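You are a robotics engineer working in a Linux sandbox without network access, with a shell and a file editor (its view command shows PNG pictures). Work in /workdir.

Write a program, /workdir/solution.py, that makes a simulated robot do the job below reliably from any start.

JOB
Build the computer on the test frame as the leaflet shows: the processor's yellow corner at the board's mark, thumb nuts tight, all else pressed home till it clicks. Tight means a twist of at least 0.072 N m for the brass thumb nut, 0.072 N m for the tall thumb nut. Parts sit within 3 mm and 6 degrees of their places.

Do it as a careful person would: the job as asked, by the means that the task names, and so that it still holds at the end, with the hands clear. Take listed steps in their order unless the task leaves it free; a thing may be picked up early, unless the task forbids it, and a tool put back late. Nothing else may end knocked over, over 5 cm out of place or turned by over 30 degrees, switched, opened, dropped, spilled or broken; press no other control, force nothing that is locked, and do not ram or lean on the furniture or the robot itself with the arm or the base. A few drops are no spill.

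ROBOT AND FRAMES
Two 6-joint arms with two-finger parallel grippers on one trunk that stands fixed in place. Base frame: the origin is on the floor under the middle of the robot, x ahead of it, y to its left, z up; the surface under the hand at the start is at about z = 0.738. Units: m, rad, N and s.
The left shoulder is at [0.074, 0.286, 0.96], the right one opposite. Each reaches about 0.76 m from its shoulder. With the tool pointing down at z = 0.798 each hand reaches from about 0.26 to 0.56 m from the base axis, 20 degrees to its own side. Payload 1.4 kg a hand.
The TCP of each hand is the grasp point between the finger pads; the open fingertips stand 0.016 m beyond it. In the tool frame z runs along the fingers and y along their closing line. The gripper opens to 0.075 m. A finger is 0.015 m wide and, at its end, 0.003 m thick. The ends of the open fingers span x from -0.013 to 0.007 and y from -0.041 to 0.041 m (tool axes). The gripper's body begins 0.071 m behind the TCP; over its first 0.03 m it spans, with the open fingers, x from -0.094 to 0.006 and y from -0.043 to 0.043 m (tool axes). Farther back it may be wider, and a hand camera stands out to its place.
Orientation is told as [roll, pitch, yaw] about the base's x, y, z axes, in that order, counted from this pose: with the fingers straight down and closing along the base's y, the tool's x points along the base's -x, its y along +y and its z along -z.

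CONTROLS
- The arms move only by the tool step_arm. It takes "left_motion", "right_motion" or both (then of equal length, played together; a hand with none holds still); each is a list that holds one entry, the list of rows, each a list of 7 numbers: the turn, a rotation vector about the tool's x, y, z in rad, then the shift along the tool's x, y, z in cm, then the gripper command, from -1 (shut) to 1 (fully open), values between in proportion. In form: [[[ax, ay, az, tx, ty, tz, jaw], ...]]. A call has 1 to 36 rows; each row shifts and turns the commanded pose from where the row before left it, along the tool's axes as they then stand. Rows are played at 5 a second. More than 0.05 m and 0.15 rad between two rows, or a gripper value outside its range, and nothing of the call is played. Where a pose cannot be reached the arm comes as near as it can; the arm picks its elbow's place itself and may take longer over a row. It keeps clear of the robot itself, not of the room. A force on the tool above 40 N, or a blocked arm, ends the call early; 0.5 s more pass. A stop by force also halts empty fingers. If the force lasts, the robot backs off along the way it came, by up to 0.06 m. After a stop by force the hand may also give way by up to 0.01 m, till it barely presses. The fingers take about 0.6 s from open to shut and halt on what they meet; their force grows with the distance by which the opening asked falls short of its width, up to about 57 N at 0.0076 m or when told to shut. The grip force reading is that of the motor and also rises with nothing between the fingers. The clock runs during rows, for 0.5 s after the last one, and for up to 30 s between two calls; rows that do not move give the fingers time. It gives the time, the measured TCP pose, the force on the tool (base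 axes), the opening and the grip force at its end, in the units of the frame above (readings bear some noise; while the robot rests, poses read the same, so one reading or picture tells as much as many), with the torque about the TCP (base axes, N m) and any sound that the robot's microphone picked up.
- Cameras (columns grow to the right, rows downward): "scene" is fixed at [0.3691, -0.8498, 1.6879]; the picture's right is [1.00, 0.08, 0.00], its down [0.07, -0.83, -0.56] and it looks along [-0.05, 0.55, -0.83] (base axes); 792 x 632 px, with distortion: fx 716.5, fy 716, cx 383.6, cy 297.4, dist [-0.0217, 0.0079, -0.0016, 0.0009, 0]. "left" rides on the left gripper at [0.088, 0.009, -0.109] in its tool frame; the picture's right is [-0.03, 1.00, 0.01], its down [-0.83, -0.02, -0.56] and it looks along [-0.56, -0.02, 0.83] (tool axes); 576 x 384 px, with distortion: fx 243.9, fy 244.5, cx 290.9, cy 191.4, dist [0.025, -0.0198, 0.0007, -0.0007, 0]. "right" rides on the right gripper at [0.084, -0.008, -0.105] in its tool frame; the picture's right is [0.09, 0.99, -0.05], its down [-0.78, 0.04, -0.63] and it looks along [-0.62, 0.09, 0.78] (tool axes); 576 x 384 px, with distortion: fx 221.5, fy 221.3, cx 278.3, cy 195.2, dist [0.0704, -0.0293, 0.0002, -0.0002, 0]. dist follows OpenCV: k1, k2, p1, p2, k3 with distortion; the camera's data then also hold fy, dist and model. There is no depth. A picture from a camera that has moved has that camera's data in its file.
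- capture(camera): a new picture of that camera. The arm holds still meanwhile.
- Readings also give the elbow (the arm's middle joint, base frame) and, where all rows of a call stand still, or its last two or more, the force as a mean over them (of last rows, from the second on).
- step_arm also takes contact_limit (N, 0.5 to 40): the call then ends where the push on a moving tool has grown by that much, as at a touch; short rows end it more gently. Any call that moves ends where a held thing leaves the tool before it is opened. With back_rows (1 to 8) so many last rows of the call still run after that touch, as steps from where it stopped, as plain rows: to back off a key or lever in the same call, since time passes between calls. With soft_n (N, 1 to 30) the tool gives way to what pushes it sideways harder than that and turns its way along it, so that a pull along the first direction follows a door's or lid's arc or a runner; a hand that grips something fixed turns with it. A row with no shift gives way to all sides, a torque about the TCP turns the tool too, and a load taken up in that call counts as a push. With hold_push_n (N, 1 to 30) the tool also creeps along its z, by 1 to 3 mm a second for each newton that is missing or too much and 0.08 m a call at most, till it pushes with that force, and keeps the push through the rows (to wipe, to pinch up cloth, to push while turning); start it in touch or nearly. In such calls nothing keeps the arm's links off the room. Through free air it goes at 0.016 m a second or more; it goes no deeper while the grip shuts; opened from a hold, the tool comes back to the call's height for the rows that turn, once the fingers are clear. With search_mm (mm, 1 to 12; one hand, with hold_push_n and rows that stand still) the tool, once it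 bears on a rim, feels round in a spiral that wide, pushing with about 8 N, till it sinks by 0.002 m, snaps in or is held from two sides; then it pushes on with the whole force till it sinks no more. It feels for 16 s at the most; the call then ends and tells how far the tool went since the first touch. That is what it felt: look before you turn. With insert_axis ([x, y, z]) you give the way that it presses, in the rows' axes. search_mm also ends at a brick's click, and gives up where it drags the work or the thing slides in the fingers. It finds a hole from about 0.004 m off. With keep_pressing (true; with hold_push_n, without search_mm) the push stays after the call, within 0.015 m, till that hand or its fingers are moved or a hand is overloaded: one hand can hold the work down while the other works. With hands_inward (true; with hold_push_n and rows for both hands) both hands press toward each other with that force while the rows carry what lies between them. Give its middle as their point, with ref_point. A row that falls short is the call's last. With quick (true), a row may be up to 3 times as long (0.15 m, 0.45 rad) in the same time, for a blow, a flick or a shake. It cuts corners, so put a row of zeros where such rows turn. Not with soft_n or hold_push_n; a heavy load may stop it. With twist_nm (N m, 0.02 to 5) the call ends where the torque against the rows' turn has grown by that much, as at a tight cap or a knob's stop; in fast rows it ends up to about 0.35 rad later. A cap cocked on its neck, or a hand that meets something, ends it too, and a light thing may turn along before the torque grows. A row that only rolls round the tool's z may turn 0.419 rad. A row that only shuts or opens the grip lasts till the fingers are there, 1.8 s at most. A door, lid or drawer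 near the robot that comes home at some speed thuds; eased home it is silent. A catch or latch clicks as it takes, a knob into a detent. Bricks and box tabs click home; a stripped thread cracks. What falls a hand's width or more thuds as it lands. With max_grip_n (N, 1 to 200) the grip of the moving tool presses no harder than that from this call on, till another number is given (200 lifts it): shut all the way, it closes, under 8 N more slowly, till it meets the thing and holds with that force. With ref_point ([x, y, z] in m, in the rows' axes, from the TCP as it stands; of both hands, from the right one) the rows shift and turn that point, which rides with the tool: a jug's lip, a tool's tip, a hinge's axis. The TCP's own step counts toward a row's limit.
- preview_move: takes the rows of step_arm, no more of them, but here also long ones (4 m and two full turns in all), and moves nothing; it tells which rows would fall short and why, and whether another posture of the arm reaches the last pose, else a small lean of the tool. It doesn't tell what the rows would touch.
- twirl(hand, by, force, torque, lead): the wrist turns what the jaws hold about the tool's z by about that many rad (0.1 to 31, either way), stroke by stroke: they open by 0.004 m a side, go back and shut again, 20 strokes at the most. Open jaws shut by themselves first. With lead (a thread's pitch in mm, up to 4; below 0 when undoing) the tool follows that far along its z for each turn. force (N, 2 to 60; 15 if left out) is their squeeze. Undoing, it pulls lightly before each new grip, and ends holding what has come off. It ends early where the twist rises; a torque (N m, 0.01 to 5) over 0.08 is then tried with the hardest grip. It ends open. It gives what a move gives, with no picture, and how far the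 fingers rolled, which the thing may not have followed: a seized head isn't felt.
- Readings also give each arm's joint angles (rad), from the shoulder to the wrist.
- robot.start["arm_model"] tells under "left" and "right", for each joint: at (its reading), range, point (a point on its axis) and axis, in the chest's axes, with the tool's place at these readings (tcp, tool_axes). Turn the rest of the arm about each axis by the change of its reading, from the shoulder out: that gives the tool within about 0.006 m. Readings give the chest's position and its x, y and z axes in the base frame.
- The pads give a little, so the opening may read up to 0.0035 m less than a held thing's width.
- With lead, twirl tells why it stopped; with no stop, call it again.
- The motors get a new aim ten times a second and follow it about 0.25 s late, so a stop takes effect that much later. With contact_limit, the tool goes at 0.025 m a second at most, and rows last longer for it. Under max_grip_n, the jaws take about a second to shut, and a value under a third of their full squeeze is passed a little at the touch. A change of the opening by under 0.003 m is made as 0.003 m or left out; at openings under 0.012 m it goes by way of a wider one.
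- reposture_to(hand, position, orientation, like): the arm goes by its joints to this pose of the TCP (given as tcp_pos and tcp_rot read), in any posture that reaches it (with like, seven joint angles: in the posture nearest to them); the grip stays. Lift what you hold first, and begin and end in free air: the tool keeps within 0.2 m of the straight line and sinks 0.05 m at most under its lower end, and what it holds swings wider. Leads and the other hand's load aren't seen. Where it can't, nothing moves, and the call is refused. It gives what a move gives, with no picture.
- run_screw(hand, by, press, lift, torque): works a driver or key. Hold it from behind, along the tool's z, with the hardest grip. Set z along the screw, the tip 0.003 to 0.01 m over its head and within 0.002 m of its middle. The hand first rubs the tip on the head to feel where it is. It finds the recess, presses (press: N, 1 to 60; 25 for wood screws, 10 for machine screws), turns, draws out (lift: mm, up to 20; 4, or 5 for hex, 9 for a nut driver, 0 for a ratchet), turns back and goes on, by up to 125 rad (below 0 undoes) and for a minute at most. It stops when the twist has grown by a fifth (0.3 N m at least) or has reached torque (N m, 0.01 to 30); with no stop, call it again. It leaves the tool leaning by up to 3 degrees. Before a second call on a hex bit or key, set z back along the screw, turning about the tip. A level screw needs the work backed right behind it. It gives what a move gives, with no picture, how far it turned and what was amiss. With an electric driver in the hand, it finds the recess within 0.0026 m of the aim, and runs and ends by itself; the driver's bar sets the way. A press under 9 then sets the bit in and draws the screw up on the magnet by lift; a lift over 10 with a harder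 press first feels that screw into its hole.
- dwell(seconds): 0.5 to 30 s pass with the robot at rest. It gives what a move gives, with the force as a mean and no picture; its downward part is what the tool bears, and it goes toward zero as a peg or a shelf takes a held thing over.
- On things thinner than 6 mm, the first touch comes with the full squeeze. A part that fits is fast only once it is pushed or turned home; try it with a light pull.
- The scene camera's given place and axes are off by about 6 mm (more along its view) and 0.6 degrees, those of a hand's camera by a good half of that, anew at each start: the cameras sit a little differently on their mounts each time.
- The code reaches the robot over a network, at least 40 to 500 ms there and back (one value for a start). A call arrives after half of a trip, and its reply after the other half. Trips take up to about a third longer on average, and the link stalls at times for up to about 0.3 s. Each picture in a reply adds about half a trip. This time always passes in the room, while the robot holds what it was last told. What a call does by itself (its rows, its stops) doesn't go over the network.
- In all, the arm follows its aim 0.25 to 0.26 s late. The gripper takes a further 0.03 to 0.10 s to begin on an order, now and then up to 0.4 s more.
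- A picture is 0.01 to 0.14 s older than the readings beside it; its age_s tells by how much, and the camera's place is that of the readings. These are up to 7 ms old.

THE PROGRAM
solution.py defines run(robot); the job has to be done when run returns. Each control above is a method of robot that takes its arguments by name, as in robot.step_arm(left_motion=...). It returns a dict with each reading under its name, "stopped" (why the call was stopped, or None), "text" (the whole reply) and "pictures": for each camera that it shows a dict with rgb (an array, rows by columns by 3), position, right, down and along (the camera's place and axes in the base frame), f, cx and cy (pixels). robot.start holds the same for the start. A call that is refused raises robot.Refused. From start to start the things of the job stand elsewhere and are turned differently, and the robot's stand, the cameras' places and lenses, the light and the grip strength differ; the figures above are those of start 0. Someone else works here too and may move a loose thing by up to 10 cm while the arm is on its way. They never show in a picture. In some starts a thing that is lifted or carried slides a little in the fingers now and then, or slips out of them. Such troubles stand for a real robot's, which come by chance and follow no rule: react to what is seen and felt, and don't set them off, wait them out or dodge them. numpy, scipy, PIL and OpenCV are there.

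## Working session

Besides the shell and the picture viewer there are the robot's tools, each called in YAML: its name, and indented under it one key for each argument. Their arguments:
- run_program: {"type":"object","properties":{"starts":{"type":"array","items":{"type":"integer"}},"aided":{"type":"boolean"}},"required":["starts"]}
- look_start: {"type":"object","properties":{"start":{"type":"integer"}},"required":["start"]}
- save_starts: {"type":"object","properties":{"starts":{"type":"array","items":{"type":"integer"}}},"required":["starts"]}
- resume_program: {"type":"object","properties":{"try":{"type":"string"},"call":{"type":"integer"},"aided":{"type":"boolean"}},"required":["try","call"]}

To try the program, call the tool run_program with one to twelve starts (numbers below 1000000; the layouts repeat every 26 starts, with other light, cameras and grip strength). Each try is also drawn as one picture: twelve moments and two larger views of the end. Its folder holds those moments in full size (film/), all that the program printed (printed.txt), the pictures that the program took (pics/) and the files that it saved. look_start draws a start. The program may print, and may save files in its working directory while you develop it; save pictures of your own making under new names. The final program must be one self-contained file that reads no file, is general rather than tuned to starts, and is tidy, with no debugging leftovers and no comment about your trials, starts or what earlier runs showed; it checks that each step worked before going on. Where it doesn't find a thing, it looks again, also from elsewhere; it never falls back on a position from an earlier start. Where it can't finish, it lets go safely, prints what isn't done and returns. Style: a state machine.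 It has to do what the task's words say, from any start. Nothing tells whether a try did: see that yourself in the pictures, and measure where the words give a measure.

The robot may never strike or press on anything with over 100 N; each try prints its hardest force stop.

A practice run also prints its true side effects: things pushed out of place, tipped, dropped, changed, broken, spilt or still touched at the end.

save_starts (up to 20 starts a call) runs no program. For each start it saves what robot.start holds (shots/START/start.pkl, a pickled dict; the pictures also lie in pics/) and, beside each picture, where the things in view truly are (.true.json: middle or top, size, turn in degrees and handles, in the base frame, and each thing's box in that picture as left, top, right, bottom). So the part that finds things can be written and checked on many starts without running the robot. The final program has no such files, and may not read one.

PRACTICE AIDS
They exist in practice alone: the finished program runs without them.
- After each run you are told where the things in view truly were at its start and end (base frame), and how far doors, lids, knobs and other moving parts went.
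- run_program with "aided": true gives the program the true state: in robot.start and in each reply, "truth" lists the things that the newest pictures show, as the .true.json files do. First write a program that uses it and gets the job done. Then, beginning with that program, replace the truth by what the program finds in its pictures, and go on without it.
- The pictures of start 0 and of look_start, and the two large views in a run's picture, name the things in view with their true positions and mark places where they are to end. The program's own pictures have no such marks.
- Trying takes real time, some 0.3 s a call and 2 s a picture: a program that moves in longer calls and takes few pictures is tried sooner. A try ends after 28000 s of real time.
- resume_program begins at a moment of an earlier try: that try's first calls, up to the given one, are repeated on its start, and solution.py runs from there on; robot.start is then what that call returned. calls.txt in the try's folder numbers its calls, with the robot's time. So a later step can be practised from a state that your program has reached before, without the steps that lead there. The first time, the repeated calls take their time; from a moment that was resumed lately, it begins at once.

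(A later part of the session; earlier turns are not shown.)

```bash
cd /workdir && wc -l src/* && cat src/l_handling.py
```

```text
   106 src/a_geometry.py
   133 src/b_solids.py
   232 src/c_parts.py
   358 src/d_vision.py
     9 src/doc.txt
    63 src/e_kinematics.py
   118 src/f_estimate.py
   240 src/g_arm.py
   188 src/h_world.py
   173 src/i_motion.py
   306 src/j_transfer.py
   155 src/k_finding.py
   567 src/l_handling.py
   335 src/m_machine.py
  2983 total


# ---------------------------------------------------------------------------------------------
# Taking, passing on and setting down
# ---------------------------------------------------------------------------------------------

class Moved(Setback):
    """A part lies otherwise than the plan assumed."""


def inspect(world, arm, *things):
    """Refine the poses of things from one new picture. Tells whether the last of them was seen."""
    view = world.look(arm)
    return [world.track(view, thing) for thing in things][-1]


def landmarks(world, point, but):
    """The larger things that lie near a point."""
    near = [thing for thing in world.known([but]) if thing.parent is world.table and thing.kind is not CARRIER
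            and thing.shape.radius > 0.025 and norm(thing.middle - point) < 0.16 + thing.shape.radius]
    return sorted(near, key=lambda thing: norm(thing.middle - point) - thing.shape.radius)[:3]


def observe(world, point, distance, earlier=(), steepness=0.85, thing=None):
    """Bring the camera of an empty hand to bear on a point, from another direction than the earlier ones."""
    def preference(directions):
        return 4 * abs(directions[:, 2] + steepness) + sum(2 * np.exp(-norm(directions - old) ** 2 / 0.15) for old in earlier)

    options = [(*vantage(world, arm, point, distance, preference, thing), arm) for arm in world.arms if not world.held_by(arm)]
    _, T, arm = min(options, key=lambda option: option[0])
    if T is None:
        raise Setback("no place to look from")
    arm.balked.append(arm.angles(T))
    go(world, arm, T)
    arm.balked.pop()
    return arm


def witnesses(world, thing):
    """Bring the other hand's camera to bear on a held part, across the view of the hand that holds it, if it can be done."""
    def preference(directions):
        return 3 * abs(directions[:, 2] + 0.5) + 4 * (directions @ own_view) ** 2

    point, other = thing.T[:3, 3], world.other(thing.parent)
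    own_view = unit(point - thing.parent.camera().T[:3, 3])
    cost, T = vantage(world, other, point, 0.14 + 0.6 * thing.shape.radius, preference, thing)
    trace('witness', cost)  #DBG
    if cost > 7:
        return []
    try:
        travel(world, other, T)
    except Setback:
        withdraw(world, other)
        return []
    return [other]


def look_round(world, point, distance, count, earlier=()):
    """Pictures of a place from several new directions."""
    views = []
    for _ in range(count):
        directions = [unit(point - view.arm.camera().T[:3, 3]) for view in [*earlier, *views]]
        views.append(world.look(observe(world, point, distance, directions)))
        for thing in landmarks(world, point, None):
            world.track(views[-1], thing)
    return views


def glances(world, thing, distance, count, steepness=0.65):
    """Look at a thing from one direction after another. Yields whether it was seen."""
    directions = []
    for _ in range(count):
        arm = observe(world, thing.middle, distance, directions, steepness, thing)
        directions.append(unit(thing.middle - arm.camera().T[:3, 3]))
        yield inspect(world, arm, *thing.chain())


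def shows(world, thing, distance):
    """Whether a thing is seen where it is believed to be."""
    return any(glances(world, thing, distance, 3, 0.85))


def make_sure_of(world, thing):
    """Look at a thing until it is clear which way round it lies."""
    if thing.certainty < 100:
        any(thing.certainty >= 100 for _ in glances(world, thing, 0.12 + thing.shape.radius, 3))


def level_roll(thing):
    """Give a round part that lies on its side axes of which one is level."""
    x, y, z = thing.T[2, :3]
    if len(thing.kind.turns) > 4 and abs(z) < 0.7 and not isinstance(thing.parent, Arm):
        thing.relabel(turn(2, np.arctan2(y, x)))


def holding(arm, thing):
    return -4.5 * MM < arm.opening - thing.grasp.width * thing.world.size < 2.5 * MM


def close_on(world, arm, thing, grasp):
    """Shut the jaws, which square and centre the part between them."""
    arm.relax()
    arm.grip(0, thing.kind.squeeze)
    thing.grasp = grasp
    if not holding(arm, thing):
        arm.grip(0, thing.kind.squeeze)
    if not holding(arm, thing):
        raise Setback(f"the jaws stopped at {arm.opening / MM:.1f} mm on the {thing.kind.name}")
    closing = arm.T[:3, 1]
    along = unit(np.cross(closing, UP if thing.parent is not world.other(arm) else arm.T[:3, 2]))
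    jaws = pose(np.c_[along, closing, np.cross(along, closing)], apply(arm.T, grasp.bite[None])[0])
    thing.attach(arm, covariance=thing.play(jaws, (1.5, 0.7 + thing.wobble / 2, 3), (0.5, 2, 0.3)))
    thing.wobble = thing.kind.wobble
    arm.weight, arm.load_middle = thing.kind.weight, apply(thing.pose.T, thing.shape.middle[None])[0]
    square, thing.looks = thing.pose.placed() @ grasp.tool(world.size) @ shift(grasp.bite), 0
    world.belief.update(square.J[::2], -to_twist(square.T)[::2], np.diag(np.array([0.015, 0.015, 0.4 * MM]) ** -2))


def advance(world, arm, thing, aim, retreat):
    """Bring the open jaws round a part, looking on the way. retreat(T, distance) gives the line of approach."""
    for distance in (0.02, 0):
        if arm.room(aim()) < 0.012:
            raise Moved(f"the {thing.kind.name} is out of this grasp's reach")
        arm.line(retreat(aim(), distance), 0.008)
        arm.settle(retreat(aim(), distance), 1.2, 2.5, 3)
        inspect(world, arm, *thing.chain())
    arm.settle(arm.unswung(aim(), aim()[:3, 3]), 1, 0.7, 4)


def check_hold(world, arm, thing):
    if not holding(arm, thing) or inspect(world, arm, thing) is False:
        raise Setback(f"the {thing.kind.name} does not sit in the fingers as it should")


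def seize(world, thing, leg):
    """Take hold of a part where it lies."""
    def aim():
        return thing.T @ leg.turned @ leg.grasp.tool(world.size) @ leg.misfit

    arm, planned = leg.arm, aim()
    arm.jaws = gape(world, leg.grasp, norm(to_twist(leg.misfit)[:3]))
    go(world, arm, backed_off(planned, 0.045))
    if inspect(world, arm, *landmarks(world, thing.middle, thing), thing) is False:
        raise Setback(f"the {thing.kind.name} is not where it was")
    level_roll(thing)
    change = to_twist(inverse(planned) @ aim())
    if norm(change[:3]) > 0.12 or norm(change[3:]) > 0.008:
        raise Moved(f"the {thing.kind.name} lies otherwise than was thought")
    advance(world, arm, thing, aim, backed_off)
    tool = leg.grasp.tool(world.size)
    thing.relabel(leg.turned @ tool @ leg.misfit @ inverse(tool))
    close_on(world, arm, thing, leg.grasp)
    inspect(world, arm, thing)


def work_loose(world, thing, holder):
    """Rock a held part out of its slot, and see that its holder does not come up with it."""
    arm, start, steps = thing.parent, thing.T, np.arange(1, 25)
    for swing in (3, 5, 7):
        rocking = shift(np.outer(steps, 0.5 * MM * UP)) @ start @ turn(0, swing * DEG * np.sin(steps * np.pi / 3))
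        arm.follow(arm.nearest(rocking @ inverse(thing.pose.T)), free=False)
        view, eye, slot = world.look(arm), arm.camera().T, inverse(holder.T) @ start
        fit = max((search(view, holder.shape, inverse(eye) @ T, holder.freedom() + spread(0.7, 1.5), world.bodies(view, [holder]))
                   for T in (holder.T, thing.T @ inverse(slot))), key=lambda fit: fit.quality)
        trace('loose', fit.quality * 100, (eye @ fit.pose @ slot - start)[2, 3] * 1e3, (thing.T - start)[2, 3] * 1e3)  #DBG
        if fit.quality < 0.4 or (eye @ fit.pose @ slot - start)[2, 3] < 0.003 + 0.35 * (thing.T - start)[2, 3]:
            return
        arm.line(start @ inverse(thing.pose.T), 0.002, free=False)
    let_go(world, thing, holder)
    raise Setback(f"the {thing.kind.name} sticks in the {holder.kind.name}")


def take(world, thing, leg):
    """Pick a part up."""
    arm, holder = leg.arm, thing.parent
    seize(world, thing, leg)
    if holder in world.of_kind(TRAY):
        work_loose(world, thing, holder)
    arm.line(lifted(arm, arm.T, arm.T[2, 3] + 0.03), 0.006)
    check_hold(world, arm, thing)
    trace('held', (apply(inverse(thing.pose.T), leg.grasp.bite[None])[0] - leg.grasp.point * world.size) @ thing.T[:3, :3].T * 1e3, 'c%.0f' % thing.certainty)  #DBG


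def let_go(world, thing, support):
    """Open the jaws and draw the hand back."""
    arm = thing.parent
    arm.relax()
    thing.attach(support, covariance=thing.play(shift(thing.middle), 1.5, (1, 1, 1 if support is world.table else 3)))
    if support is world.table and angle_from_up(thing.T[:3, 2]) < 0.2:
        lying = thing.pose.placed()
        world.belief.update(lying.J[:2], np.array([-lying.T[2, 1], lying.T[2, 0]]), np.eye(2) / (thing.kind.wobble * DEG) ** 2)
    arm.grip(gape(world, thing.grasp))
    arm.follow([*straight(arm.T, backed_off(arm.T, 0.012), 0.005), backed_off(arm.T, 0.024), backed_off(arm.T)])


def slide(world, thing, leg):
    """Slide a thing along the table, with all that it carries."""
    arm = leg.arm
    seize(world, thing, leg)
    arm.weight, thing.home = 0.0, thing.T if thing.home is None else thing.home
    try:
        arm.haul(leg.station @ inverse(thing.pose.T), unit((leg.station - thing.T)[:3, 3]) * 2 * thing.kind.weight)
    except Setback:
        thing.attach(world.table)
        raise
    let_go(world, thing, world.table)
    thing.pose.loosen(thing.freedom())
    if not inspect(world, arm, thing):
        raise Setback(f"the {thing.kind.name} did not slide as it should")


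def drag(world, thing, leg):
    """Draw a part along the table with the shut fingertips."""
    arm, middle, move = leg.arm, thing.middle, (leg.station - thing.T)[:3, 3]
    arm.jaws = 0.001
    go(world, arm, raised(leg.touch, 0.025))
    if inspect(world, arm, *landmarks(world, middle, thing), thing) is False:
        raise Setback(f"the {thing.kind.name} is not where it was")
    hand = arm.nearest(shift(thing.middle - middle) @ leg.touch)
    arm.line(raised(hand, 0.007), 0.006)
    arm.settle(raised(hand, 0.007), 2, 3, 3)
    arm.line(hand, 0.002, free=False)
    bear_down(arm, hand, apply(hand, END * MM * UP[None])[0], 4)
    trace('down', (arm.T - hand)[:3, 3] * 1e3, arm.reply[arm.hand + "_force"])  #DBG
    arm.haul(shift(move) @ raised(hand, (arm.T - hand)[2, 3]), (2 + thing.kind.weight) * (unit(move) - 2 * UP))
    trace('drawn', (arm.T - hand)[:3, 3] * 1e3, arm.reply[arm.hand + "_force"])  #DBG
    arm.relax()
    thing.lose()
    thing.hint = shift(0.7 * move) @ thing.hint
    arm.line(raised(arm.T, 0.03), 0.008)


def withdraw(world, arm):
    """After a mishap: note if a part has been dropped, and back off from all that is close."""
    thing = world.held_by(arm)
    arm.grip(arm.jaws, arm.squeeze)
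    if thing and arm.opening < 0.5 * MM:
        thing.lose()
    if not world.held_by(arm) and not arm.jaws and arm.opening > 0.5 * MM:
        arm.grip(arm.opening + 0.01)
    clutter, balls = Clutter.around(world, arm), load_balls(world, arm)
    if clutter.gap(arm.T, balls) < 0.02:
        ways = np.array([arm.T, backed_off(arm.T), arm.T @ shift((0, 0, -0.05)), lifted(arm, arm.T, arm.T[2, 3] + 0.035)])
        ways = ways[3:] if world.held_by(arm) else ways
        arm.line(ways[np.argmax(clutter.gap(ways, balls, 0.05) - (arm.room(ways) < 0))], 0.008, free=False)
    if arm.stopped:
        arm.resync()


def discard(world, thing):
    """Lay a part on a free bit of table, as flat as may be, however it sits in the fingers."""
    arm, spots = thing.parent, free_spots(world, thing)
    hands = np.array([*turn(1, np.pi - np.array([0, 0.35, 0.7])), *thing.kind.rests @ inverse(thing.pose.T)])
    hands = (yaws(12)[:, None] @ hands).reshape(-1, 4, 4)
    balls, middles = load_balls(world, arm), apply(hands @ thing.pose.T, thing.shape.middle[None])[:, 0]
    heights = middles[:, 2] - (apply(hands, balls[:, :3])[..., 2] - balls[:, 3]).min(1)
    hands = (shift(spots)[:, None] @ shift(np.outer(heights - 0.008, UP) - middles) @ hands).reshape(-1, 4, 4)
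    costs = 300 * np.tile(heights, len(spots)) + norm(arm.angles(hands) - arm.q)
    usable = np.flatnonzero(np.minimum(arm.room(hands), arm.room(raised(hands, 0.04))) > 0.05)
    usable = usable[Clutter.around(world, but=[thing]).gap(raised(hands[usable], 0.01), balls) > 0.008]
    if not len(usable):
        raise Setback(f"no room to lay the {thing.kind.name} down")
    hand = hands[usable[costs[usable].argmin()]]
    go(world, arm, raised(hand, 0.04))
    arm.line(hand, 0.005, free=False)
    thing.lose()
    arm.grip(arm.opening + 0.015)
    arm.line(backed_off(hand, 0.05), 0.008)


def carry(world, thing, T):
    """Bring a held part to a pose."""
    arm, hand = thing.parent, T @ inverse(thing.pose.T)
    if arm.room(hand) < 0.008:
        raise Moved(f"the {thing.kind.name} cannot be brought there as it sits in the fingers")
    go(world, arm, hand)


def set_down(world, thing, station):
    arm = thing.parent
    carry(world, thing, raised(station, 0.022))
    inspect(world, arm, *landmarks(world, thing.middle, thing), thing)
    hand = station @ inverse(thing.pose.T)
    arm.line(raised(hand, 0.005), 0.008)
    arm.settle(raised(hand, 0.005), 1.5, 3, 2)
    arm.line(raised(hand, -0.001), 0.002, free=False)
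    push(thing, station, 2.5)
    let_go(world, thing, world.table)
    if not inspect(world, arm, thing):
        raise Setback(f"the {thing.kind.name} did not stay where it was set down")


def hand_over(world, thing, leg):
    """Pass a part to the other hand."""
    def aim():
        return thing.T @ leg.taker.tool(world.size)

    def retreat(T, distance):
        return T @ shift((0, 0, -distance))

    giver, taker = leg.arm, world.other(leg.arm)
    carry(world, thing, leg.meeting)
    check_hold(world, giver, thing)
    taker.jaws = gape(world, leg.taker) + 0.004
    travel(world, taker, retreat(aim(), ARMS_LENGTH))
    if not inspect(world, taker, thing):
        raise Setback(f"the {taker.hand} hand does not see the {thing.kind.name}")
    taker.line(retreat(aim(), 0.04))
    inspect(world, taker, thing)
    advance(world, taker, thing, aim, retreat)
    close_on(world, taker, thing, leg.taker)
    giver.grip(gape(world, leg.grasp) + 0.004)
    giver.follow([*straight(giver.T, retreat(giver.T, 0.02), 0.007), retreat(giver.T, 0.04), retreat(giver.T, ARMS_LENGTH)])
    check_hold(world, taker, thing)
    inspect(world, giver, thing)


# ---------------------------------------------------------------------------------------------
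# Fitting, pressing and tightening
# ---------------------------------------------------------------------------------------------

PECKS = [np.array([np.cos(2.4 * k), np.sin(2.4 * k), 0]) * 0.45 * MM * max(k - 5, 0) ** 0.5 * bool(k % 5) for k in range(28)]
TIGHT, LEAST_TURNS, MOST_TURNS = 0.11, 7, 11


class Seat:
    """Where a part belongs, on another thing."""

    def __init__(self, world, kind, base, place):
        self.world, self.kind, self.base, self.place = world, kind, world.of_kind(base)[0], place
        self.part, self.way, self.done, self.setbacks = None, UPRIGHT, False, 0
        self.presses, self.wound, self.tight = 0, 0.0, False

    def placed(self):
        return self.base.placed() @ self.world.sized(self.place) @ self.way

    @property
    def T(self):
        return self.placed().T

    def marks(self):
        """The things by which the seat is located. The first carries the others."""
        return list(dict.fromkeys(self.base.chain() + self.world.of_kind(FRAME)))


def bear_down(arm, hand, point, force):
    """With the hand straight above or below a pose, push down at a point until it sinks no more."""
    for _ in range(5):
        height = arm.T[2, 3]
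        arm.exert(raised(hand, height - hand[2, 3]), -force * UP, point)
        if arm.T[2, 3] > height - 0.4 * MM:
            return


def push(thing, T, force):
    bear_down(thing.parent, T @ inverse(thing.pose.T), T[:3, 3], force)


def peck(arm, hand, point):
    """Lift the hand a little, bring it down at a pose, and push lightly."""
    if arm.T[2, 3] < hand[2, 3] - 0.002:
        arm.line(raised(arm.T, hand[2, 3] + 0.003 - arm.T[2, 3]), 0.003, free=False)
    hand = arm.unswung(hand, point)
    way = [*arm.nodded(arm.T, [max(hand[2, 3] + 0.004 - arm.T[2, 3], 0)]), *arm.nodded(hand, np.array([5, 5, 3, 1, -0.5, -2]) * MM)]
    arm.exert(way[-1], -1.5 * UP, point, way)
    bear_down(arm, hand, point, 4)


def overhang(thing):
    """How far the fingertips reach below a held part."""
    return -apply(inverse(thing.pose.T), np.array([(-6.5, 0, END), (6.5, 0, END)]) * MM)[:, 2].min()


def insert(world, thing, seat):
    """Guide a held part into its seat, feeling round for it if it lands on the rim, and press it home.

    A long part that its hand's camera sees end on is first held up for the other hand to look at."""
    def aim(height, offset=0.0):
        return shift(offset + height * UP) @ seat.T @ inverse(thing.pose.T)

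    def sight():
        for eye in [*helpers, arm]:
            if eye is not arm:
                eye.unforeseen.loosen(np.eye(6) * 0.006 ** 2)
            view = world.look(eye)
            *shown, seen = [world.track(view, one) for one in [*seat.marks(), thing]]
            logged(world, eye, [*seat.marks(), thing])  #DBG
            if eye is not arm and not seen:
                helpers.clear()
        if False in shown and True not in shown:
            raise Setback(f"the {seat.marks()[0].kind.name} does not show where it was")
        if not holding(arm, thing) or arm.room(np.array([aim(0), aim(mouth + 0.003)])).min() < 0.008:
            raise Setback(f"the {thing.kind.name} has slid too far in the fingers")
        return (thing.T - seat.T)[:3, 3]

    arm, mouth, drift = thing.parent, thing.kind.mouth * world.size, np.zeros(3)
    helpers, hover = [], mouth + 0.005 + 0.02 * thing.shape.radius
    if thing.kind is MEMORY and thing.grasp.lean > 0.3:
        go(world, arm, lifted(arm, aim(0), aim(0.07)[2, 3]))
        helpers += witnesses(world, thing)
        thing.pose.loosen(0.2 * len(helpers) * thing.freedom())
        thing.looks = 0
        sight()
        helpers.clear()
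    carry(world, thing, raised(seat.T, mouth + 0.016))
    sight()
    arm.line(aim(hover), 0.002)
    arm.settle(aim(hover), 3, 4, 3)
    sight()
    for count, spot in enumerate(PECKS):
        peck(arm, aim(mouth, spot + drift), seat.T[:3, 3])
        helpers += witnesses(world, thing) if count == 2 else []
        miss = sight()
        trace('peck', *spot[:2] * 1e3, to_twist(inverse(seat.T) @ thing.T) * 1e3)  #DBG
        if thing.kind is MEMORY and miss[2] > mouth + 1.5 * MM:
            push(thing, thing.T, 10)
            miss = sight()
        likely = miss[2] < mouth - 1.2 * MM or (count % 3 == 2 and norm(miss[:2]) < 0.8 * MM)
        if thing.kind.clicks and likely and norm(miss[:2]) < 2.5 * MM and norm(thing.grasp.point[:2]) < 0.03:
            arm.grip(0)
            press(arm, arm.T, seat.T[:3, 3])
            miss = sight()
        if clicked(arm) or (miss[2] < max(mouth - 2.5 * MM, 1.3 * MM) and norm(miss[:2]) < 2.5 * MM):
            return
        if miss[2] < overhang(thing) + 1 * MM and norm(miss[:2]) < 0.7 * MM:
            return
        drift = np.clip(drift + 0.4 * (spot - miss) * (1, 1, 0), -2 * MM, 2 * MM)
    raise Setback(f"the {thing.kind.name} does not go into its seat")


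def clicked(arm):
    return "snap" in arm.heard or "click" in arm.heard


def press(arm, hand, point):
    """With the hand about a pose, press down on a point, harder and harder. Tells whether it clicked."""
    start = arm.T[2, 3]
    for force in np.unique(np.minimum((9, 15, 20, 24, 27, 30, 33), arm.strength(hand, point))):
        if clicked(arm) or norm(arm.reply[arm.hand + "_force"]) > 35 or arm.T[2, 3] < min(start, hand[2, 3]) - 0.005:
            break
        bear_down(arm, hand, point, force)
        trace('press', force, (arm.T - hand)[:3, 3] * 1e3, arm.reply[arm.hand + "_force"])  #DBG
    bear_down(arm, hand, point, 2)
    return clicked(arm)


def press_home(world, thing):
    """Press on the middle of a part that stands in the mouth of its seat, with the fingertips or with the jaws shut on
    it. Returns the arm that did it."""
    def aim():
        return thing.T @ leg.turned @ leg.grasp.tool(world.size)

    grips, base = Grips(world, thing, thing.kind.presses), thing.parent
    costs, ways = grips.at(thing.T)
    for a, g in np.argwhere(np.isfinite(costs)):
        costs[a, g] += 0.4 * max(30 - world.arms[a].strength(thing.T @ ways[a, g] @ grips.tools[g], thing.middle), 0)
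    if not np.isfinite(costs.min()):
        raise Setback(f"no fingertip reaches the top of the {thing.kind.name}")
    a, g = np.unravel_index(costs.argmin(), costs.shape)
    arm, leg = world.arms[a], Leg(world.arms[a], grips.grasps[g], ways[a, g])
    trace('presser', 'LR'[a], leg.grasp.lean / DEG, leg.grasp.width * 1e3, costs.min())  #DBG
    arm.jaws = 0.001
    thing.failures[arm.hand, leg.grasp] += 1
    if leg.grasp.width:
        seize(world, thing, leg)
        arm.grip(0)
        press(arm, arm.T, thing.middle)
        let_go(world, thing, base)
        return arm
    go(world, arm, raised(aim(), 0.022))
    inspect(world, arm, *thing.chain())
    arm.line(raised(aim(), 0.003), 0.006)
    arm.settle(raised(aim(), 0.003), 0.7, 1.5)
    arm.line(raised(aim(), -0.002), 0.0015, free=False)
    press(arm, aim(), apply(aim(), leg.grasp.bite[None])[0])
    arm.line(raised(aim(), 0.022), 0.008)
    return arm


def sits(world, thing, seat, arm, height):
    """Whether a part is seen within some height over its seat: from where a hand is, or else from elsewhere."""
    directions = []
    for attempt in range(3):
        arm = observe(world, thing.middle, 0.16, directions, 0.65, thing) if attempt else arm
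        directions.append(unit(thing.middle - arm.camera().T[:3, 3]))
        seen = inspect(world, arm, *seat.marks(), thing)
        miss = min(to_twist(inverse(seat.T) @ thing.T @ thing.kind.turns), key=norm)
        trace('sits', miss * 1e3)  #DBG
        skew = norm(miss[:2 if thing.kind in NUTS else 3])
        if seen and norm(miss[3:5]) < 2.5 * MM and miss[5] < height and skew < 0.025 + MM / thing.shape.radius:
            return True
    return False


def stroke_for(world, nut, seat):
    """The arm and grasp that can turn a nut farthest at a time, and the angles that the stroke goes through."""
    grips, angles = Grips(world, nut), np.arange(360, -360, -10) * DEG
    hands = (raised(seat.T, 0.001) @ turn(2, angles[:36]))[:, None] @ grips.tools
    costs = np.tile(grips.by_clearance(hands, grips.by_reach(hands), grips.clutter), (2, 1, 1))
    best, best_merit = None, 0
    for a, g in np.argwhere(np.isfinite(costs).sum(0) > 8):
        arm, grasp = world.arms[a], grips.grasps[g]
        jumps = abs(np.diff(arm.angles(np.tile(hands[:, g], (2, 1, 1))), axis=0, prepend=0)).max(1)
        good = (costs[:, a, g] < grasp.cost + grasp.lean ** 2 + 1.4) & (jumps < 0.35)
        for run in np.split(np.arange(72), np.flatnonzero(~good)):
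            run = run[1:][:21]
            merit = (len(run) - 2) / (1 + costs[run, a, g].mean() + 3 * max(abs(grasp.lean) - 0.35, 0)) if len(run) > 4 else 0
            if merit > best_merit:
                best, best_merit = (arm, grasp, angles[run]), merit
    return best


def twist_borne(arm, leads):
    """The twist about the upright that best explains how much more the commands lead the joints."""
    J = adjoint(pose(arm.T[:3, :3], -0.01 * arm.T[:3, 2])) @ jacobian(arm.hand, arm.q)
    likely = np.diag([0.1, 0.1, 1, 5, 5, 5]) ** 2
    return -(likely @ J @ np.linalg.solve(J.T @ likely @ J + np.diag(0.5 * arm.band(arm.q) * STIFFNESS) ** 2, leads * STIFFNESS))[2]


def tighten(world, nut, seat, arm, grasp, angles):
    """Run a nut down its stud, stroke by stroke, until the pads slip on it. Tells whether it bears enough twist."""
    def hand(angle):
        return raised(seat.T, (1.5 if arm.jaws else -0.5) * MM) @ turn(2, angle) @ grasp.tool(world.size)

    def sweep(start, end):
        arm.follow(hand(np.linspace(start, end, int(abs(end - start) / 0.23) + 2)), free=False, quick=True)

    def leads(opening):
        """Mean lead of the commands in small steps over one facet of the nut's head."""
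        readings = []
        arm.grip(opening)
        for step in (9, 18, 27, 36):
            arm.follow([hand(trial - step * DEG)], free=False)
            readings.append(arm.lead())
        arm.grip(wide)
        sweep(trial - 36 * DEG, trial)
        return np.mean(readings, 0)

    first, last, trial, twist = angles[0], angles[-1], angles.mean() + 18 * DEG, 0.0
    arm.jaws = wide = gape(world, grasp)
    go(world, arm, backed_off(hand(first)))
    inspect(world, arm, *seat.marks(), nut)
    advance(world, arm, seat.base, lambda: hand(first), backed_off)
    nut.attach(seat.base, seat.placed() @ shift(UP * MM), spread(1, (0.5, 0.5, 1.5)))
    strokes = 0 if seat.wound and not seat.tight else 1
    while True:
        for _ in range(strokes):
            arm.grip(0)
            if arm.opening < 0.006:
                raise Setback(f"the jaws missed the {nut.kind.name}")
            seat.wound += (first - last) / (2 * np.pi)
            sweep(first, last)
            arm.grip(wide)
            sweep(last, first)
        if seat.wound > LEAST_TURNS or not strokes:
            sweep(first, trial)
            idle = leads(wide)
            twist = twist_borne(arm, leads(0) - idle)
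            trace('twist %.1f %.3f' % (seat.wound, twist))  #DBG
            if twist > TIGHT or seat.wound > MOST_TURNS:
                break
            sweep(trial, first)
        inspect(world, arm, *seat.marks())
        arm.settle(hand(first), 1.5, 1.5, 2)
        strokes = round(4.5 / (first - last))
    arm.line(backed_off(arm.T), 0.008)
    return twist > TIGHT
```

```bash
cd /workdir && cat src/m_machine.py && cat src/k_finding.py
```

```text
# ---------------------------------------------------------------------------------------------
# The job, as a state machine
# ---------------------------------------------------------------------------------------------

# The leaflet's steps: the part, what it goes on, and where (mm at full size).
STEPS = [(BOARD, FRAME, (0, 0, 25.2)),
         *[(BRASS_NUT, FRAME, (x, y, 26.8)) for x, y in STUDS],
         (PROCESSOR, BOARD, (-5, 12, 4.5)),
         (STORAGE, BOARD, (68.5, 16, 1.8)),
         (SINK, BOARD, (-5, 12, 8.9)),
         *[(TALL_NUT, BOARD, (x, y, 15.4)) for x, y in POSTS],
         (FAN, SINK, (0, 0, 30.3)),
         (GUARD, FAN, (0, 0, 8.6)),
         (MEMORY, BOARD, (0, -36, 2.6)),
         (MEMORY, BOARD, (0, -60, 2.6)),
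         (STICK, BOARD, (0, -78, 2.5)),
         (CARD, BOARD, (-73, 2, 1.8))]

# Hand poses for the first look round: bearing outward from the shoulder, distance, lean, side tilt and roll.
SURVEY = [(80, 0.24, -10, 0, 20), (55, 0.24, -10, 0, 0), (38, 0.40, 8, 0, -20), (20, 0.28, -8, 0, -100), (15, 0.32, -8, -12, -30),
          (15, 0.25, 12, 0, 0), (10, 0.40, 12, 10, 20), (15, 0.41, 12, 0, 100), (-20, 0.28, -8, 0, 100), (-20, 0.25, -10, 12, 25),
          (-15, 0.32, 12, 0, -100), (-15, 0.41, 0, 0, -100), (-15, 0.40, 10, -10, -20), (-42, 0.40, 8, 0, 15), (-45, 0.33, -5, 0, 0)]
PATIENCE = 12  # setbacks in one step, after which the job is given up


def look_over_table(world, swerve):
    """Pictures of the whole table. swerve (degrees) varies the places from which they are taken."""
    views = []
    for arm in world.arms:
        park(world, world.other(arm))
        arm.jaws, outward = 0.06, np.sign(SHOULDER[arm.hand][1])
        for bearing, distance, lean, side, roll in SURVEY:
            T = (shift(SHOULDER[arm.hand]) @ turn(2, outward * (bearing + swerve / 3) * DEG) @ shift((distance, 0, -0.01))
                 @ turn(1, -lean * DEG) @ turn(0, side * DEG) @ turn(2, np.clip(roll + swerve, -100, 100) * DEG) @ DOWN)
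            if Clutter.around(world, arm).gap(T, load_balls(world, arm)) > 0.02:
                travel(world, arm, T)
                views.append(world.look(arm))
    return views


class State(enum.Enum):
    SURVEY = "survey"
    CHOOSE = "choose"
    FIND = "find"
    PLAN = "plan"
    SLIDE = "slide"
    DRAG = "drag"
    TAKE = "take"
    SET_DOWN = "set_down"
    HAND_OVER = "hand_over"
    INSERT = "insert"
    CHECK = "check"
    PRESS = "press"
    TIGHTEN = "tighten"
    RECOVER = "recover"
    TIDY = "tidy"
    FINISH = "finish"
    DONE = "done"


class Builder:
    """Each state is a method that does its work and returns the next state."""

    def __init__(self, robot):
        self.robot, self.world = robot, World(robot, KIT)
        self.seats = [Seat(self.world, *step) for step in STEPS]
        self.tray, self.stick = self.world.of_kind(TRAY, STICK)
        self.seat, self.thing, self.leg, self.arm, self.surveys = self.seats[0], None, None, None, 0

    def step(self, state):
        if self.seat.setbacks > PATIENCE:
            state = State.FINISH
        try:
            return getattr(self, state.value)()
        except Moved as change:
            print(f"{state.value}: {change}")
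            self.seat.setbacks += 0.3
            return State.CHOOSE if state is State.SLIDE or self.seat.part else State.PLAN
        except (Setback, self.robot.Refused) as setback:
            print(f"{state.value}: {setback}")
            self.seat.setbacks += 1
            if state in (State.SLIDE, State.TAKE, State.HAND_OVER, State.INSERT):
                self.thing.failures[self.leg.arm.hand, self.leg.grasp] += 1
            if state is State.INSERT and clicked(self.arm):
                self.seat.part = self.thing
            return State.RECOVER

    def survey(self):
        """Look over the whole table for all that is missing."""
        world, again = self.world, self.surveys > 0
        views = look_over_table(world, 35 * np.sin(2 * self.surveys))
        self.surveys += 1
        for view in views:
            world.see_fingers(view)
        discover(world, views, world.of_kind(FRAME, BOARD, GUARD, CARD, FAN, STORAGE, SINK), again)
        discover(world, views, [self.tray])
        world.chart = Chart(world, views)
        close = look_round(world, self.tray.middle, 0.19, 3) if self.tray.found and not again else []
        for kind in (MEMORY, STICK):
            discover(world, close or views, world.of_kind(kind), again)
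        for kinds in ([PROCESSOR], NUTS):
            discover(world, views, world.of_kind(*kinds), again)
        world.chart = Chart(world, views + close)
        return State.CHOOSE

    def choose(self):
        """Take up the next step, with the handiest part that is free for it. The stick stands so loosely on the
        slotted stand that it is set aside before anything else is pulled out of the stand."""
        def unhandiness(thing):
            if not thing.found:
                return 10 + (thing.hint is None) - 20 * (thing.kind is MEMORY and thing.hint is not None)
            return -30 if isinstance(thing.parent, Arm) else norm(thing.middle - seat.T[:3, 3] * (thing.kind in NUTS))

        if self.seats[-1].done:
            return State.TIDY
        if self.seat.done:
            first, *later = [seat for seat in self.seats if not seat.done]
            alike = [seat for seat in later if seat.kind is first.kind and seat.kind in NUTS and seat.base.found]
            self.seat = min([first, *alike], key=lambda seat: remoteness(seat.T)) if alike else first
        seat = self.seat
        if not seat.base.found:
            self.thing = seat.marks()[0]
            return State.FIND
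        if seat.part:
            self.thing = seat.part
            return State.CHECK
        free = [thing for thing in self.world.of_kind(seat.kind) if all(other.part is not thing for other in self.seats)]
        for thing in free if seat.kind in (MEMORY, STICK) and self.tray.found and not seat.setbacks else ():
            thing.hint = self.tray.T if thing.hint is None else thing.hint
        self.thing = min(free, key=unhandiness)
        if self.thing.parent is self.stick.parent is self.tray or isinstance(self.stick.parent, Arm):
            self.thing = self.stick
        if self.thing.parent is self.world.table and seat.kind in NUTS:
            self.thing.lose()
        return State.PLAN if self.thing.found else State.FIND

    def find(self):
        """Look closely round the place where a part was last seen, for all that is missing there."""
        world, thing, views = self.world, self.thing, []
        for distance in (0.16, 0.23) if thing.hint is not None else ():
            place = np.r_[apply(thing.hint, thing.shape.middle[None])[0, :2], world.level + 0.015]
            views += look_round(world, place, distance + thing.shape.radius, 2, views)
            lost = [one for one in world.things if not one.parent and one.hint is not None and norm(one.hint[:2, 3] - place[:2]) < 0.12]
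            for kind in dict.fromkeys(one.kind for one in lost):
                discover(world, views, [one for one in lost if one.kind is kind], strayed=True)
            if thing.found:
                return State.PLAN if thing.kind in NUTS else State.CHOOSE
        self.seat.setbacks, thing.hint = self.seat.setbacks + 3, None
        return State.SURVEY

    def plan(self):
        """Choose hands and grasps for the part, or else bring the part, what carries it or its seat within reach."""
        world, thing, tray, work = self.world, self.thing, self.tray, self.seat.marks()[0]
        seat = next(seat for seat in [self.seat, *self.seats] if seat.kind is thing.kind)
        for one in [work, *thing.chain()] if not isinstance(thing.parent, Arm) else ():
            make_sure_of(world, one)
        level_roll(thing)
        seat.way = UPRIGHT
        shunned = [(tray.middle + 0.08 * inward(arm, tray.T), 0.15) for arm in world.arms if seat is not self.seat and tray.found]
        route = Route(world, thing, seat.T, shunned)
        self.leg = route.first_leg()
        if isinstance(thing.parent, Arm):
            if self.leg:
                return self.onward()
            discard(world, thing)
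            raise Setback(f"no way leads on with the {thing.kind.name} as it sat in the fingers")
        awkward = not self.leg or thing.kind is MEMORY and route.taking.min() > 2.2
        if awkward and thing.parent is tray and self.can_slide(tray, [(rider, rider.T) for rider in tray.riders()], 4):
            return State.SLIDE
        if thing.kind in NUTS and remoteness(seat.T) > 0.585 and self.can_slide(work, [(thing, seat.T)]):
            return State.SLIDE
        remote = route.taking.min() > (4.5 + 2 * thing.kind.weight if self.leg else 2.5) and remoteness(thing.T) > 0.56
        if remote and thing.parent is world.table and not (thing.kind.perch and self.leg):
            self.leg = dragging(world, thing) or self.leg
        if self.leg:
            return State.TAKE if self.leg.grasp else State.DRAG
        if any(self.can_slide(work, [(thing, seat.T)], leeway) for leeway in (0.75, 4)):
            return State.SLIDE
        self.seat.setbacks += 3
        raise Setback(f"no way brings the {thing.kind.name} to its seat")

    def can_slide(self, carrier, *aims):
        """Make it the next move to slide a thing, if that helps and can be done."""
        leg = sliding(self.world, carrier, *aims)
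        if leg:
            self.thing, self.leg = carrier, leg
        return bool(leg)

    def onward(self):
        if self.leg.station is not None:
            return State.SET_DOWN
        return State.HAND_OVER if self.leg.taker else State.INSERT

    def slide(self):
        slide(self.world, self.thing, self.leg)
        self.seat.setbacks += 0.5
        return State.CHOOSE

    def drag(self):
        drag(self.world, self.thing, self.leg)
        self.seat.setbacks += 0.5
        return State.FIND

    def take(self):
        take(self.world, self.thing, self.leg)
        return self.onward()

    def set_down(self):
        set_down(self.world, self.thing, self.leg.station)
        self.seat.setbacks += 0.5
        return State.PLAN if self.thing.kind is self.seat.kind else State.CHOOSE

    def hand_over(self):
        hand_over(self.world, self.thing, self.leg)
        self.seat.setbacks += 0.5
        return State.PLAN

    def insert(self):
        world, thing, seat = self.world, self.thing, self.seat
        self.arm, seat.way, seat.presses, seat.wound, seat.tight = self.leg.arm, self.leg.way, 0, 0.0, False
        for arm in world.arms:
            arm.heard = ""
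        insert(world, thing, seat)
        seat.part = thing
        let_go(world, thing, seat.base)
        return State.CHECK

    def check(self):
        """A part is home when it has clicked or, if it has no catch, is seen to lie flush. A nut is home on two of
        three signs: it bears the twist, it lies flush, it has been given far more turns than its thread has."""
        def within(height):
            return sits(self.world, self.thing, seat, self.arm, height)

        seat, kind = self.seat, self.seat.kind
        flush, entered, overwound = 1.1 * MM + 0.15 * kind.mouth, 0.6 * kind.mouth, seat.wound > MOST_TURNS
        if kind.clicks:
            if any(map(clicked, self.world.arms)):
                return self.complete()
            if seat.presses < 3 and within(entered + 1.5 * MM):
                return State.PRESS
        elif kind in NUTS:
            if seat.tight and overwound or (seat.tight or overwound) and within(flush):
                return self.complete()
            if seat.tight or not overwound and within(entered):
                return State.TIGHTEN
        elif within(flush):
            return self.complete()
        seat.part = None
        raise Setback(f"the {kind.name} does not sit on its seat")

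    def complete(self):
        """From now on the part moves with what it sits on; but the frame is located by the board, which hides it."""
        thing, seat = self.thing, self.seat
        tilt = 0.6 if thing.kind in (BOARD, SINK) else 0.25
        thing.attach(seat.base, seat.placed(), spread((0.05, 0.05, 0.4), (tilt, tilt, 0.3)), seated=True)
        if thing.kind is BOARD:
            thing.attach(self.world.table)
            seat.base.attach(thing, seated=True)
            thing.home = thing.T if seat.base.home is None else seat.base.home @ inverse(seat.base.pose.T)
        seat.done = True
        return State.CHOOSE

    def press(self):
        self.seat.presses += 1
        self.arm = press_home(self.world, self.thing)
        return State.CHECK

    def tighten(self):
        world, thing, seat = self.world, self.thing, self.seat
        stroke = stroke_for(world, thing, seat)
        if not stroke and self.can_slide(seat.marks()[0], [(thing, seat.T)], 4):
            return State.SLIDE
        if not stroke:
            raise Setback(f"no hand can turn the {thing.kind.name}")
        trace('stroke', stroke[0].hand, stroke[1].lean / DEG, np.ptp(stroke[2]) / DEG)  #DBG
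        self.arm = stroke[0]
        seat.tight = tighten(world, thing, seat, *stroke)
        return State.CHECK

    def recover(self):
        """Get the hands clear, and see what has become of the work and of the part."""
        world, thing, work = self.world, self.thing, self.seat.marks()[0]
        if thing and thing is self.seat.part and isinstance(thing.parent, Arm):
            let_go(world, thing, self.seat.base)
        for arm in sorted(world.arms, key=lambda arm: bool(world.held_by(arm))):
            withdraw(world, arm)
        if not thing:
            return State.SURVEY
        if work.found and not shows(world, work, 0.26):
            work.lose()
        if isinstance(thing.parent, Arm):
            thing.pose.loosen(thing.freedom())
            if not (work.found and holding(thing.parent, thing) and inspect(world, thing.parent, thing)):
                discard(world, thing)
        elif thing is not work and thing is not self.seat.part:
            if thing.kind in (TRAY, MEMORY, STICK) and self.tray.found and not shows(world, self.tray, 0.22):
                self.tray.lose()
            if thing.found and thing is not self.tray:
                thing.lose()
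            if work.found and not thing.found:
                return State.FIND
        return State.CHOOSE

    def tidy(self):
        """Slide back what has been moved from its place."""
        for thing in (self.tray, self.seat.marks()[0]):
            if thing.home is not None and not thing.found:
                self.thing = thing
                return State.FIND
            if thing.home is not None and self.can_slide(thing):
                return State.SLIDE
        return State.FINISH

    def finish(self):
        """Lay down whatever is held, take the hands away, and say what is left undone."""
        world = self.world
        for arm in world.arms:
            try:
                withdraw(world, arm)
                if world.held_by(arm):
                    discard(world, world.held_by(arm))
                park(world, arm)
            except (Setback, self.robot.Refused) as setback:
                print(f"finish: {setback}")
        undone = [seat.kind.name for seat in self.seats if not seat.done]
        print("Not fitted: " + ", ".join(undone) if undone else "All parts are fitted.")
        return State.DONE


def run(robot):
    builder, state = Builder(robot), State.SURVEY
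    while state is not State.DONE:
        state = builder.step(state)


# ---------------------------------------------------------------------------------------------
# Finding the parts and the free table
# ---------------------------------------------------------------------------------------------

class Sighting:
    """A place in a view that looks like a part of some kind, lying in the pose `rest`."""

    def __init__(self, world, view, kind, rest, wobble):
        self.view, self.rest, self.wobble = view, rest, wobble
        shape, others, eye = kind.shape.scaled(world.size), world.bodies(view), inverse(view.arm.camera().T)
        self.place, step = apply(rest, shape.middle[None])[0], shape.radius / MM / 8 + 1
        self.extent = np.cov(apply(rest, shape.corners).T)
        doubt = play(rest, shift(self.place), (2 + wobble, 2 + wobble, 6), (step, step, 4))
        pixels = step * MM * view.focal[0] / norm((eye @ rest)[:3, 3])
        self.fit = Fit(view, shape, eye @ rest, doubt, others, [reach for reach in (20, 10, 5) if reach < 2.5 * pixels] + [3, 2])
        self.colour = colour_match(view, shape, self.fit.pose, others) if self.fit.quality > 0.3 else 0
        self.score = self.fit.quality * self.colour * min(self.fit.length / 50, 1) ** 0.5


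def spot(world, view, things, strayed):
    """The likeliest sightings of parts of one kind. One that has strayed may lie in any way, off its holder,
    or askew on top of other things."""
    def resting(level, rests, bases):
        open_pixels = view.uncovered(world.bodies(view, bases))
        ground = view.wooden(view.features) | (open_pixels > view.uncovered(world.bodies(view)))
        return likely_poses(view, view.arm.camera().T, kind, world.size, rests, level, open_pixels, ground)

    kind, count = things[0].kind, len(things) + 1
    for thing in things:
        if thing.hint is not None and apply(thing.hint, thing.shape.corners)[:, 2].min() > world.level + 0.015:
            yield Sighting(world, view, kind, thing.hint, 8)
    holders, all_rests = world.of_kind(TRAY, CARRIER), range(len(kind.rests))
    for perch, rests in ({kind.perch: range(kind.usual_rests)} | ({0.0: all_rests} if strayed else {})).items():
        for rest in itertools.islice(resting(world.level + perch * world.size, rests, holders), count * len(rests)):
            yield Sighting(world, view, kind, rest, kind.wobble)
    for base in (one for one in world.known() if strayed and one.kind.deck and one.shape.radius > kind.shape.radius):
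        poses = resting(base.T[2, 3] + base.kind.deck * world.size, all_rests, [base])
        above = (rest for rest in poses if (abs(apply(inverse(base.T) @ rest, kind.shape.middle[None])) < base.shape.high)[0, :2].all())
        for rest in itertools.islice(above, len(all_rests)):
            yield Sighting(world, view, kind, rest, 10)


def strongest_group(world, sightings):
    """The sightings that agree on the likeliest pose, the best first; their weight; and those of other places."""
    places, extents = np.array([s.place for s in sightings]), np.array([s.extent.ravel() for s in sightings])
    doubts = np.array([np.trace(world.belief.covariance(world.seen_from(s.view, world.belief.certain(s.rest)).J)[3:, 3:])
                       for s in sightings])
    together = norm(places[:, None] - places) < 0.008 + 2 * np.sqrt(doubts[:, None] + doubts)
    alike = together & (norm(extents[:, None] - extents) < 0.5 * norm(extents)) & (abs(places[:, None, 2] - places[:, 2]) < 0.003)
    weights = alike @ np.array([sighting.score ** 2 for sighting in sightings])
    group = sorted(itertools.compress(sightings, alike[weights.argmax()]), key=lambda sighting: -sighting.score)
    return group, np.sqrt(weights.max()), list(itertools.compress(sightings, ~together[weights.argmax()]))


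def adopt(world, thing, group):
    """Take a group of sightings for a thing. Yields views with fits that agree on the thing's axes."""
    thing.attach(world.table, world.table.placed() @ (inverse(world.table.T) @ group[0].rest))
    tilt = thing.wobble = group[0].wobble
    thing.pose.loosen(thing.play(shift(thing.middle), (tilt, tilt, 20), (60, 60, 0.4 + tilt / 5)))
    thing.evidence[:] = 0
    labels = (thing.lookalikes[:, None] @ thing.kind.turns).reshape(-1, 4, 4)
    for sighting in group:
        view, angles = sighting.view, norm(to_twist(inverse(thing.T) @ sighting.rest @ labels)[:, :3])
        fit = Fit(view, thing.shape, sighting.fit.pose @ labels[angles.argmin()], thing.play(shift(thing.middle), 2, 4),
                  world.bodies(view, [thing]))
        if angles.min() < 0.4 and fit.quality > 0.35:
            yield view, thing, fit


def confirm(world, thing, views):
    """Views with fits that bear a newly found thing out; none if most views deny it."""
    seen, denials = [], 0
    for view in views:
        doubt, others = thing.play(shift(thing.middle), 1.5, 3), world.bodies(view, [thing])
        fit = Fit(view, thing.shape, inverse(view.arm.camera().T) @ thing.T, doubt, others)
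        if fit.length > 15 and fit.quality > 0.4:
            seen.append((view, thing, world.tell_apart(view, thing, fit, doubt, others)))
        denials += fit.length > 40 and fit.quality < 0.25
    return seen if len(seen) > denials else []


def discover(world, views, wanted, strayed=False):
    """Look in pictures for those of some things that are missing, and learn the arms' errors on the way."""
    def measure():
        for view, thing, fit in fits:
            seen = world.seen_from(view, thing.placed())
            fit.resize(thing.shape)
            J, miss, information = world.reading(seen, fit)
            yield J, miss, blunted(information, play(seen.T, np.eye(4), 0.2, 1))

    missing = {kind: [thing for thing in wanted if thing.kind is kind and not thing.parent] for kind in KIT}
    spotted = {kind: [sighting for view in views for sighting in spot(world, view, things, strayed) if sighting.score > 0.1]
               for kind, things in missing.items() if things}
    fits, found = [], []
    for kind, sightings in spotted.items():
        for thing in missing[kind]:
            group, weight, sightings = strongest_group(world, sightings) if sightings else ([], 0, [])
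            thing.weight = weight  #DBG
            if weight > 0.2:
                found.append(thing)
                fits += adopt(world, thing, group)
        kind.next = strongest_group(world, sightings)[1] if sightings else 0  #DBG
    world.belief.adjust(measure)
    fits = []
    for thing in found:
        confirmed = confirm(world, thing, views)
        fits += confirmed
        thing.parent = thing.parent if confirmed else None
    world.belief.P = world.belief.adjust(measure)
    for thing in found:
        if thing.kind is PROCESSOR and thing.parent and thing.T[2, 3] > world.level + 0.006:
            world.of_kind(CARRIER)[0].attach(world.table, thing.placed() @ world.sized((0, 0, -11.2)))
    lodge(world, world.of_kind(TRAY)[0])


def lodge(world, tray):
    """Parts that stand on the slotted stand move with it. One in its outer slot tells which way round it is."""
    for thing in world.of_kind(MEMORY, STICK):
        if tray.found and thing.parent is world.table and angle_from_up(thing.T[:3, 2]) < 0.3:
            place = (inverse(tray.T) @ thing.T)[:3, 3]
            if (abs(place[:2]) < tray.shape.high[:2]).all():
                thing.attach(tray, covariance=spread((1.5, 0.1, 1), (2, 2, 0.1)), seated=True)
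                if thing.kind is MEMORY and abs(place[1]) > 0.031:
                    tray.relabel(tray.lookalikes[int(place[1] < 0)])
                    tray.evidence[1] = -300


class Chart:
    """Map of the table top: how far each place is from its edge, and from anything large that is not a part."""

    CELL, CORNER, SHAPE = 0.01, np.array([-0.2, -1.1]), (160, 220)

    def __init__(self, world, views):
        places = np.argwhere(np.ones(self.SHAPE)) * self.CELL + self.CORNER
        looks, votes = np.zeros((2, *self.SHAPE))
        for view in views:
            seen = apply(inverse(view.arm.camera().T), np.c_[places, np.full(len(places), world.level)])
            cells = view.cells(view.project(seen).reshape(*self.SHAPE, 2))
            shown = view.uncovered(world.bodies(view))[cells]
            looks += shown
            votes += shown * view.wooden(view.features[cells])
        wood = np.uint8(votes > 0.3 * looks)
        _, pieces, sizes, _ = cv2.connectedComponentsWithStats(cv2.erode(wood, np.ones((3, 3))))
        largest = np.argwhere(pieces == 1 + sizes[1:, cv2.CC_STAT_AREA].argmax())
        parts = np.transpose(self.cells(np.array([thing.middle for thing in world.known()])))
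        top = cv2.fillConvexPoly(np.zeros_like(wood), cv2.convexHull(np.int32(np.vstack([largest, parts])[:, ::-1])), 1)
        strange = cv2.morphologyEx(top * (1 - wood) * (looks > 0), cv2.MORPH_OPEN, cv2.getStructuringElement(cv2.MORPH_ELLIPSE, (7, 7)))
        strange = cv2.dilate(strange, np.ones((5, 5))) * (1 - wood) * (looks > 0)
        self.to_edge, self.to_strange = ((cv2.distanceTransform(mask, cv2.DIST_L2, 5) - 0.5) * self.CELL for mask in (top, 1 - strange))

    def cells(self, points):
        whole = np.clip((points[..., :2] - self.CORNER) / self.CELL + 0.5, 0, np.array(self.SHAPE) - 1).astype(int)
        return whole[..., 0], whole[..., 1]
```

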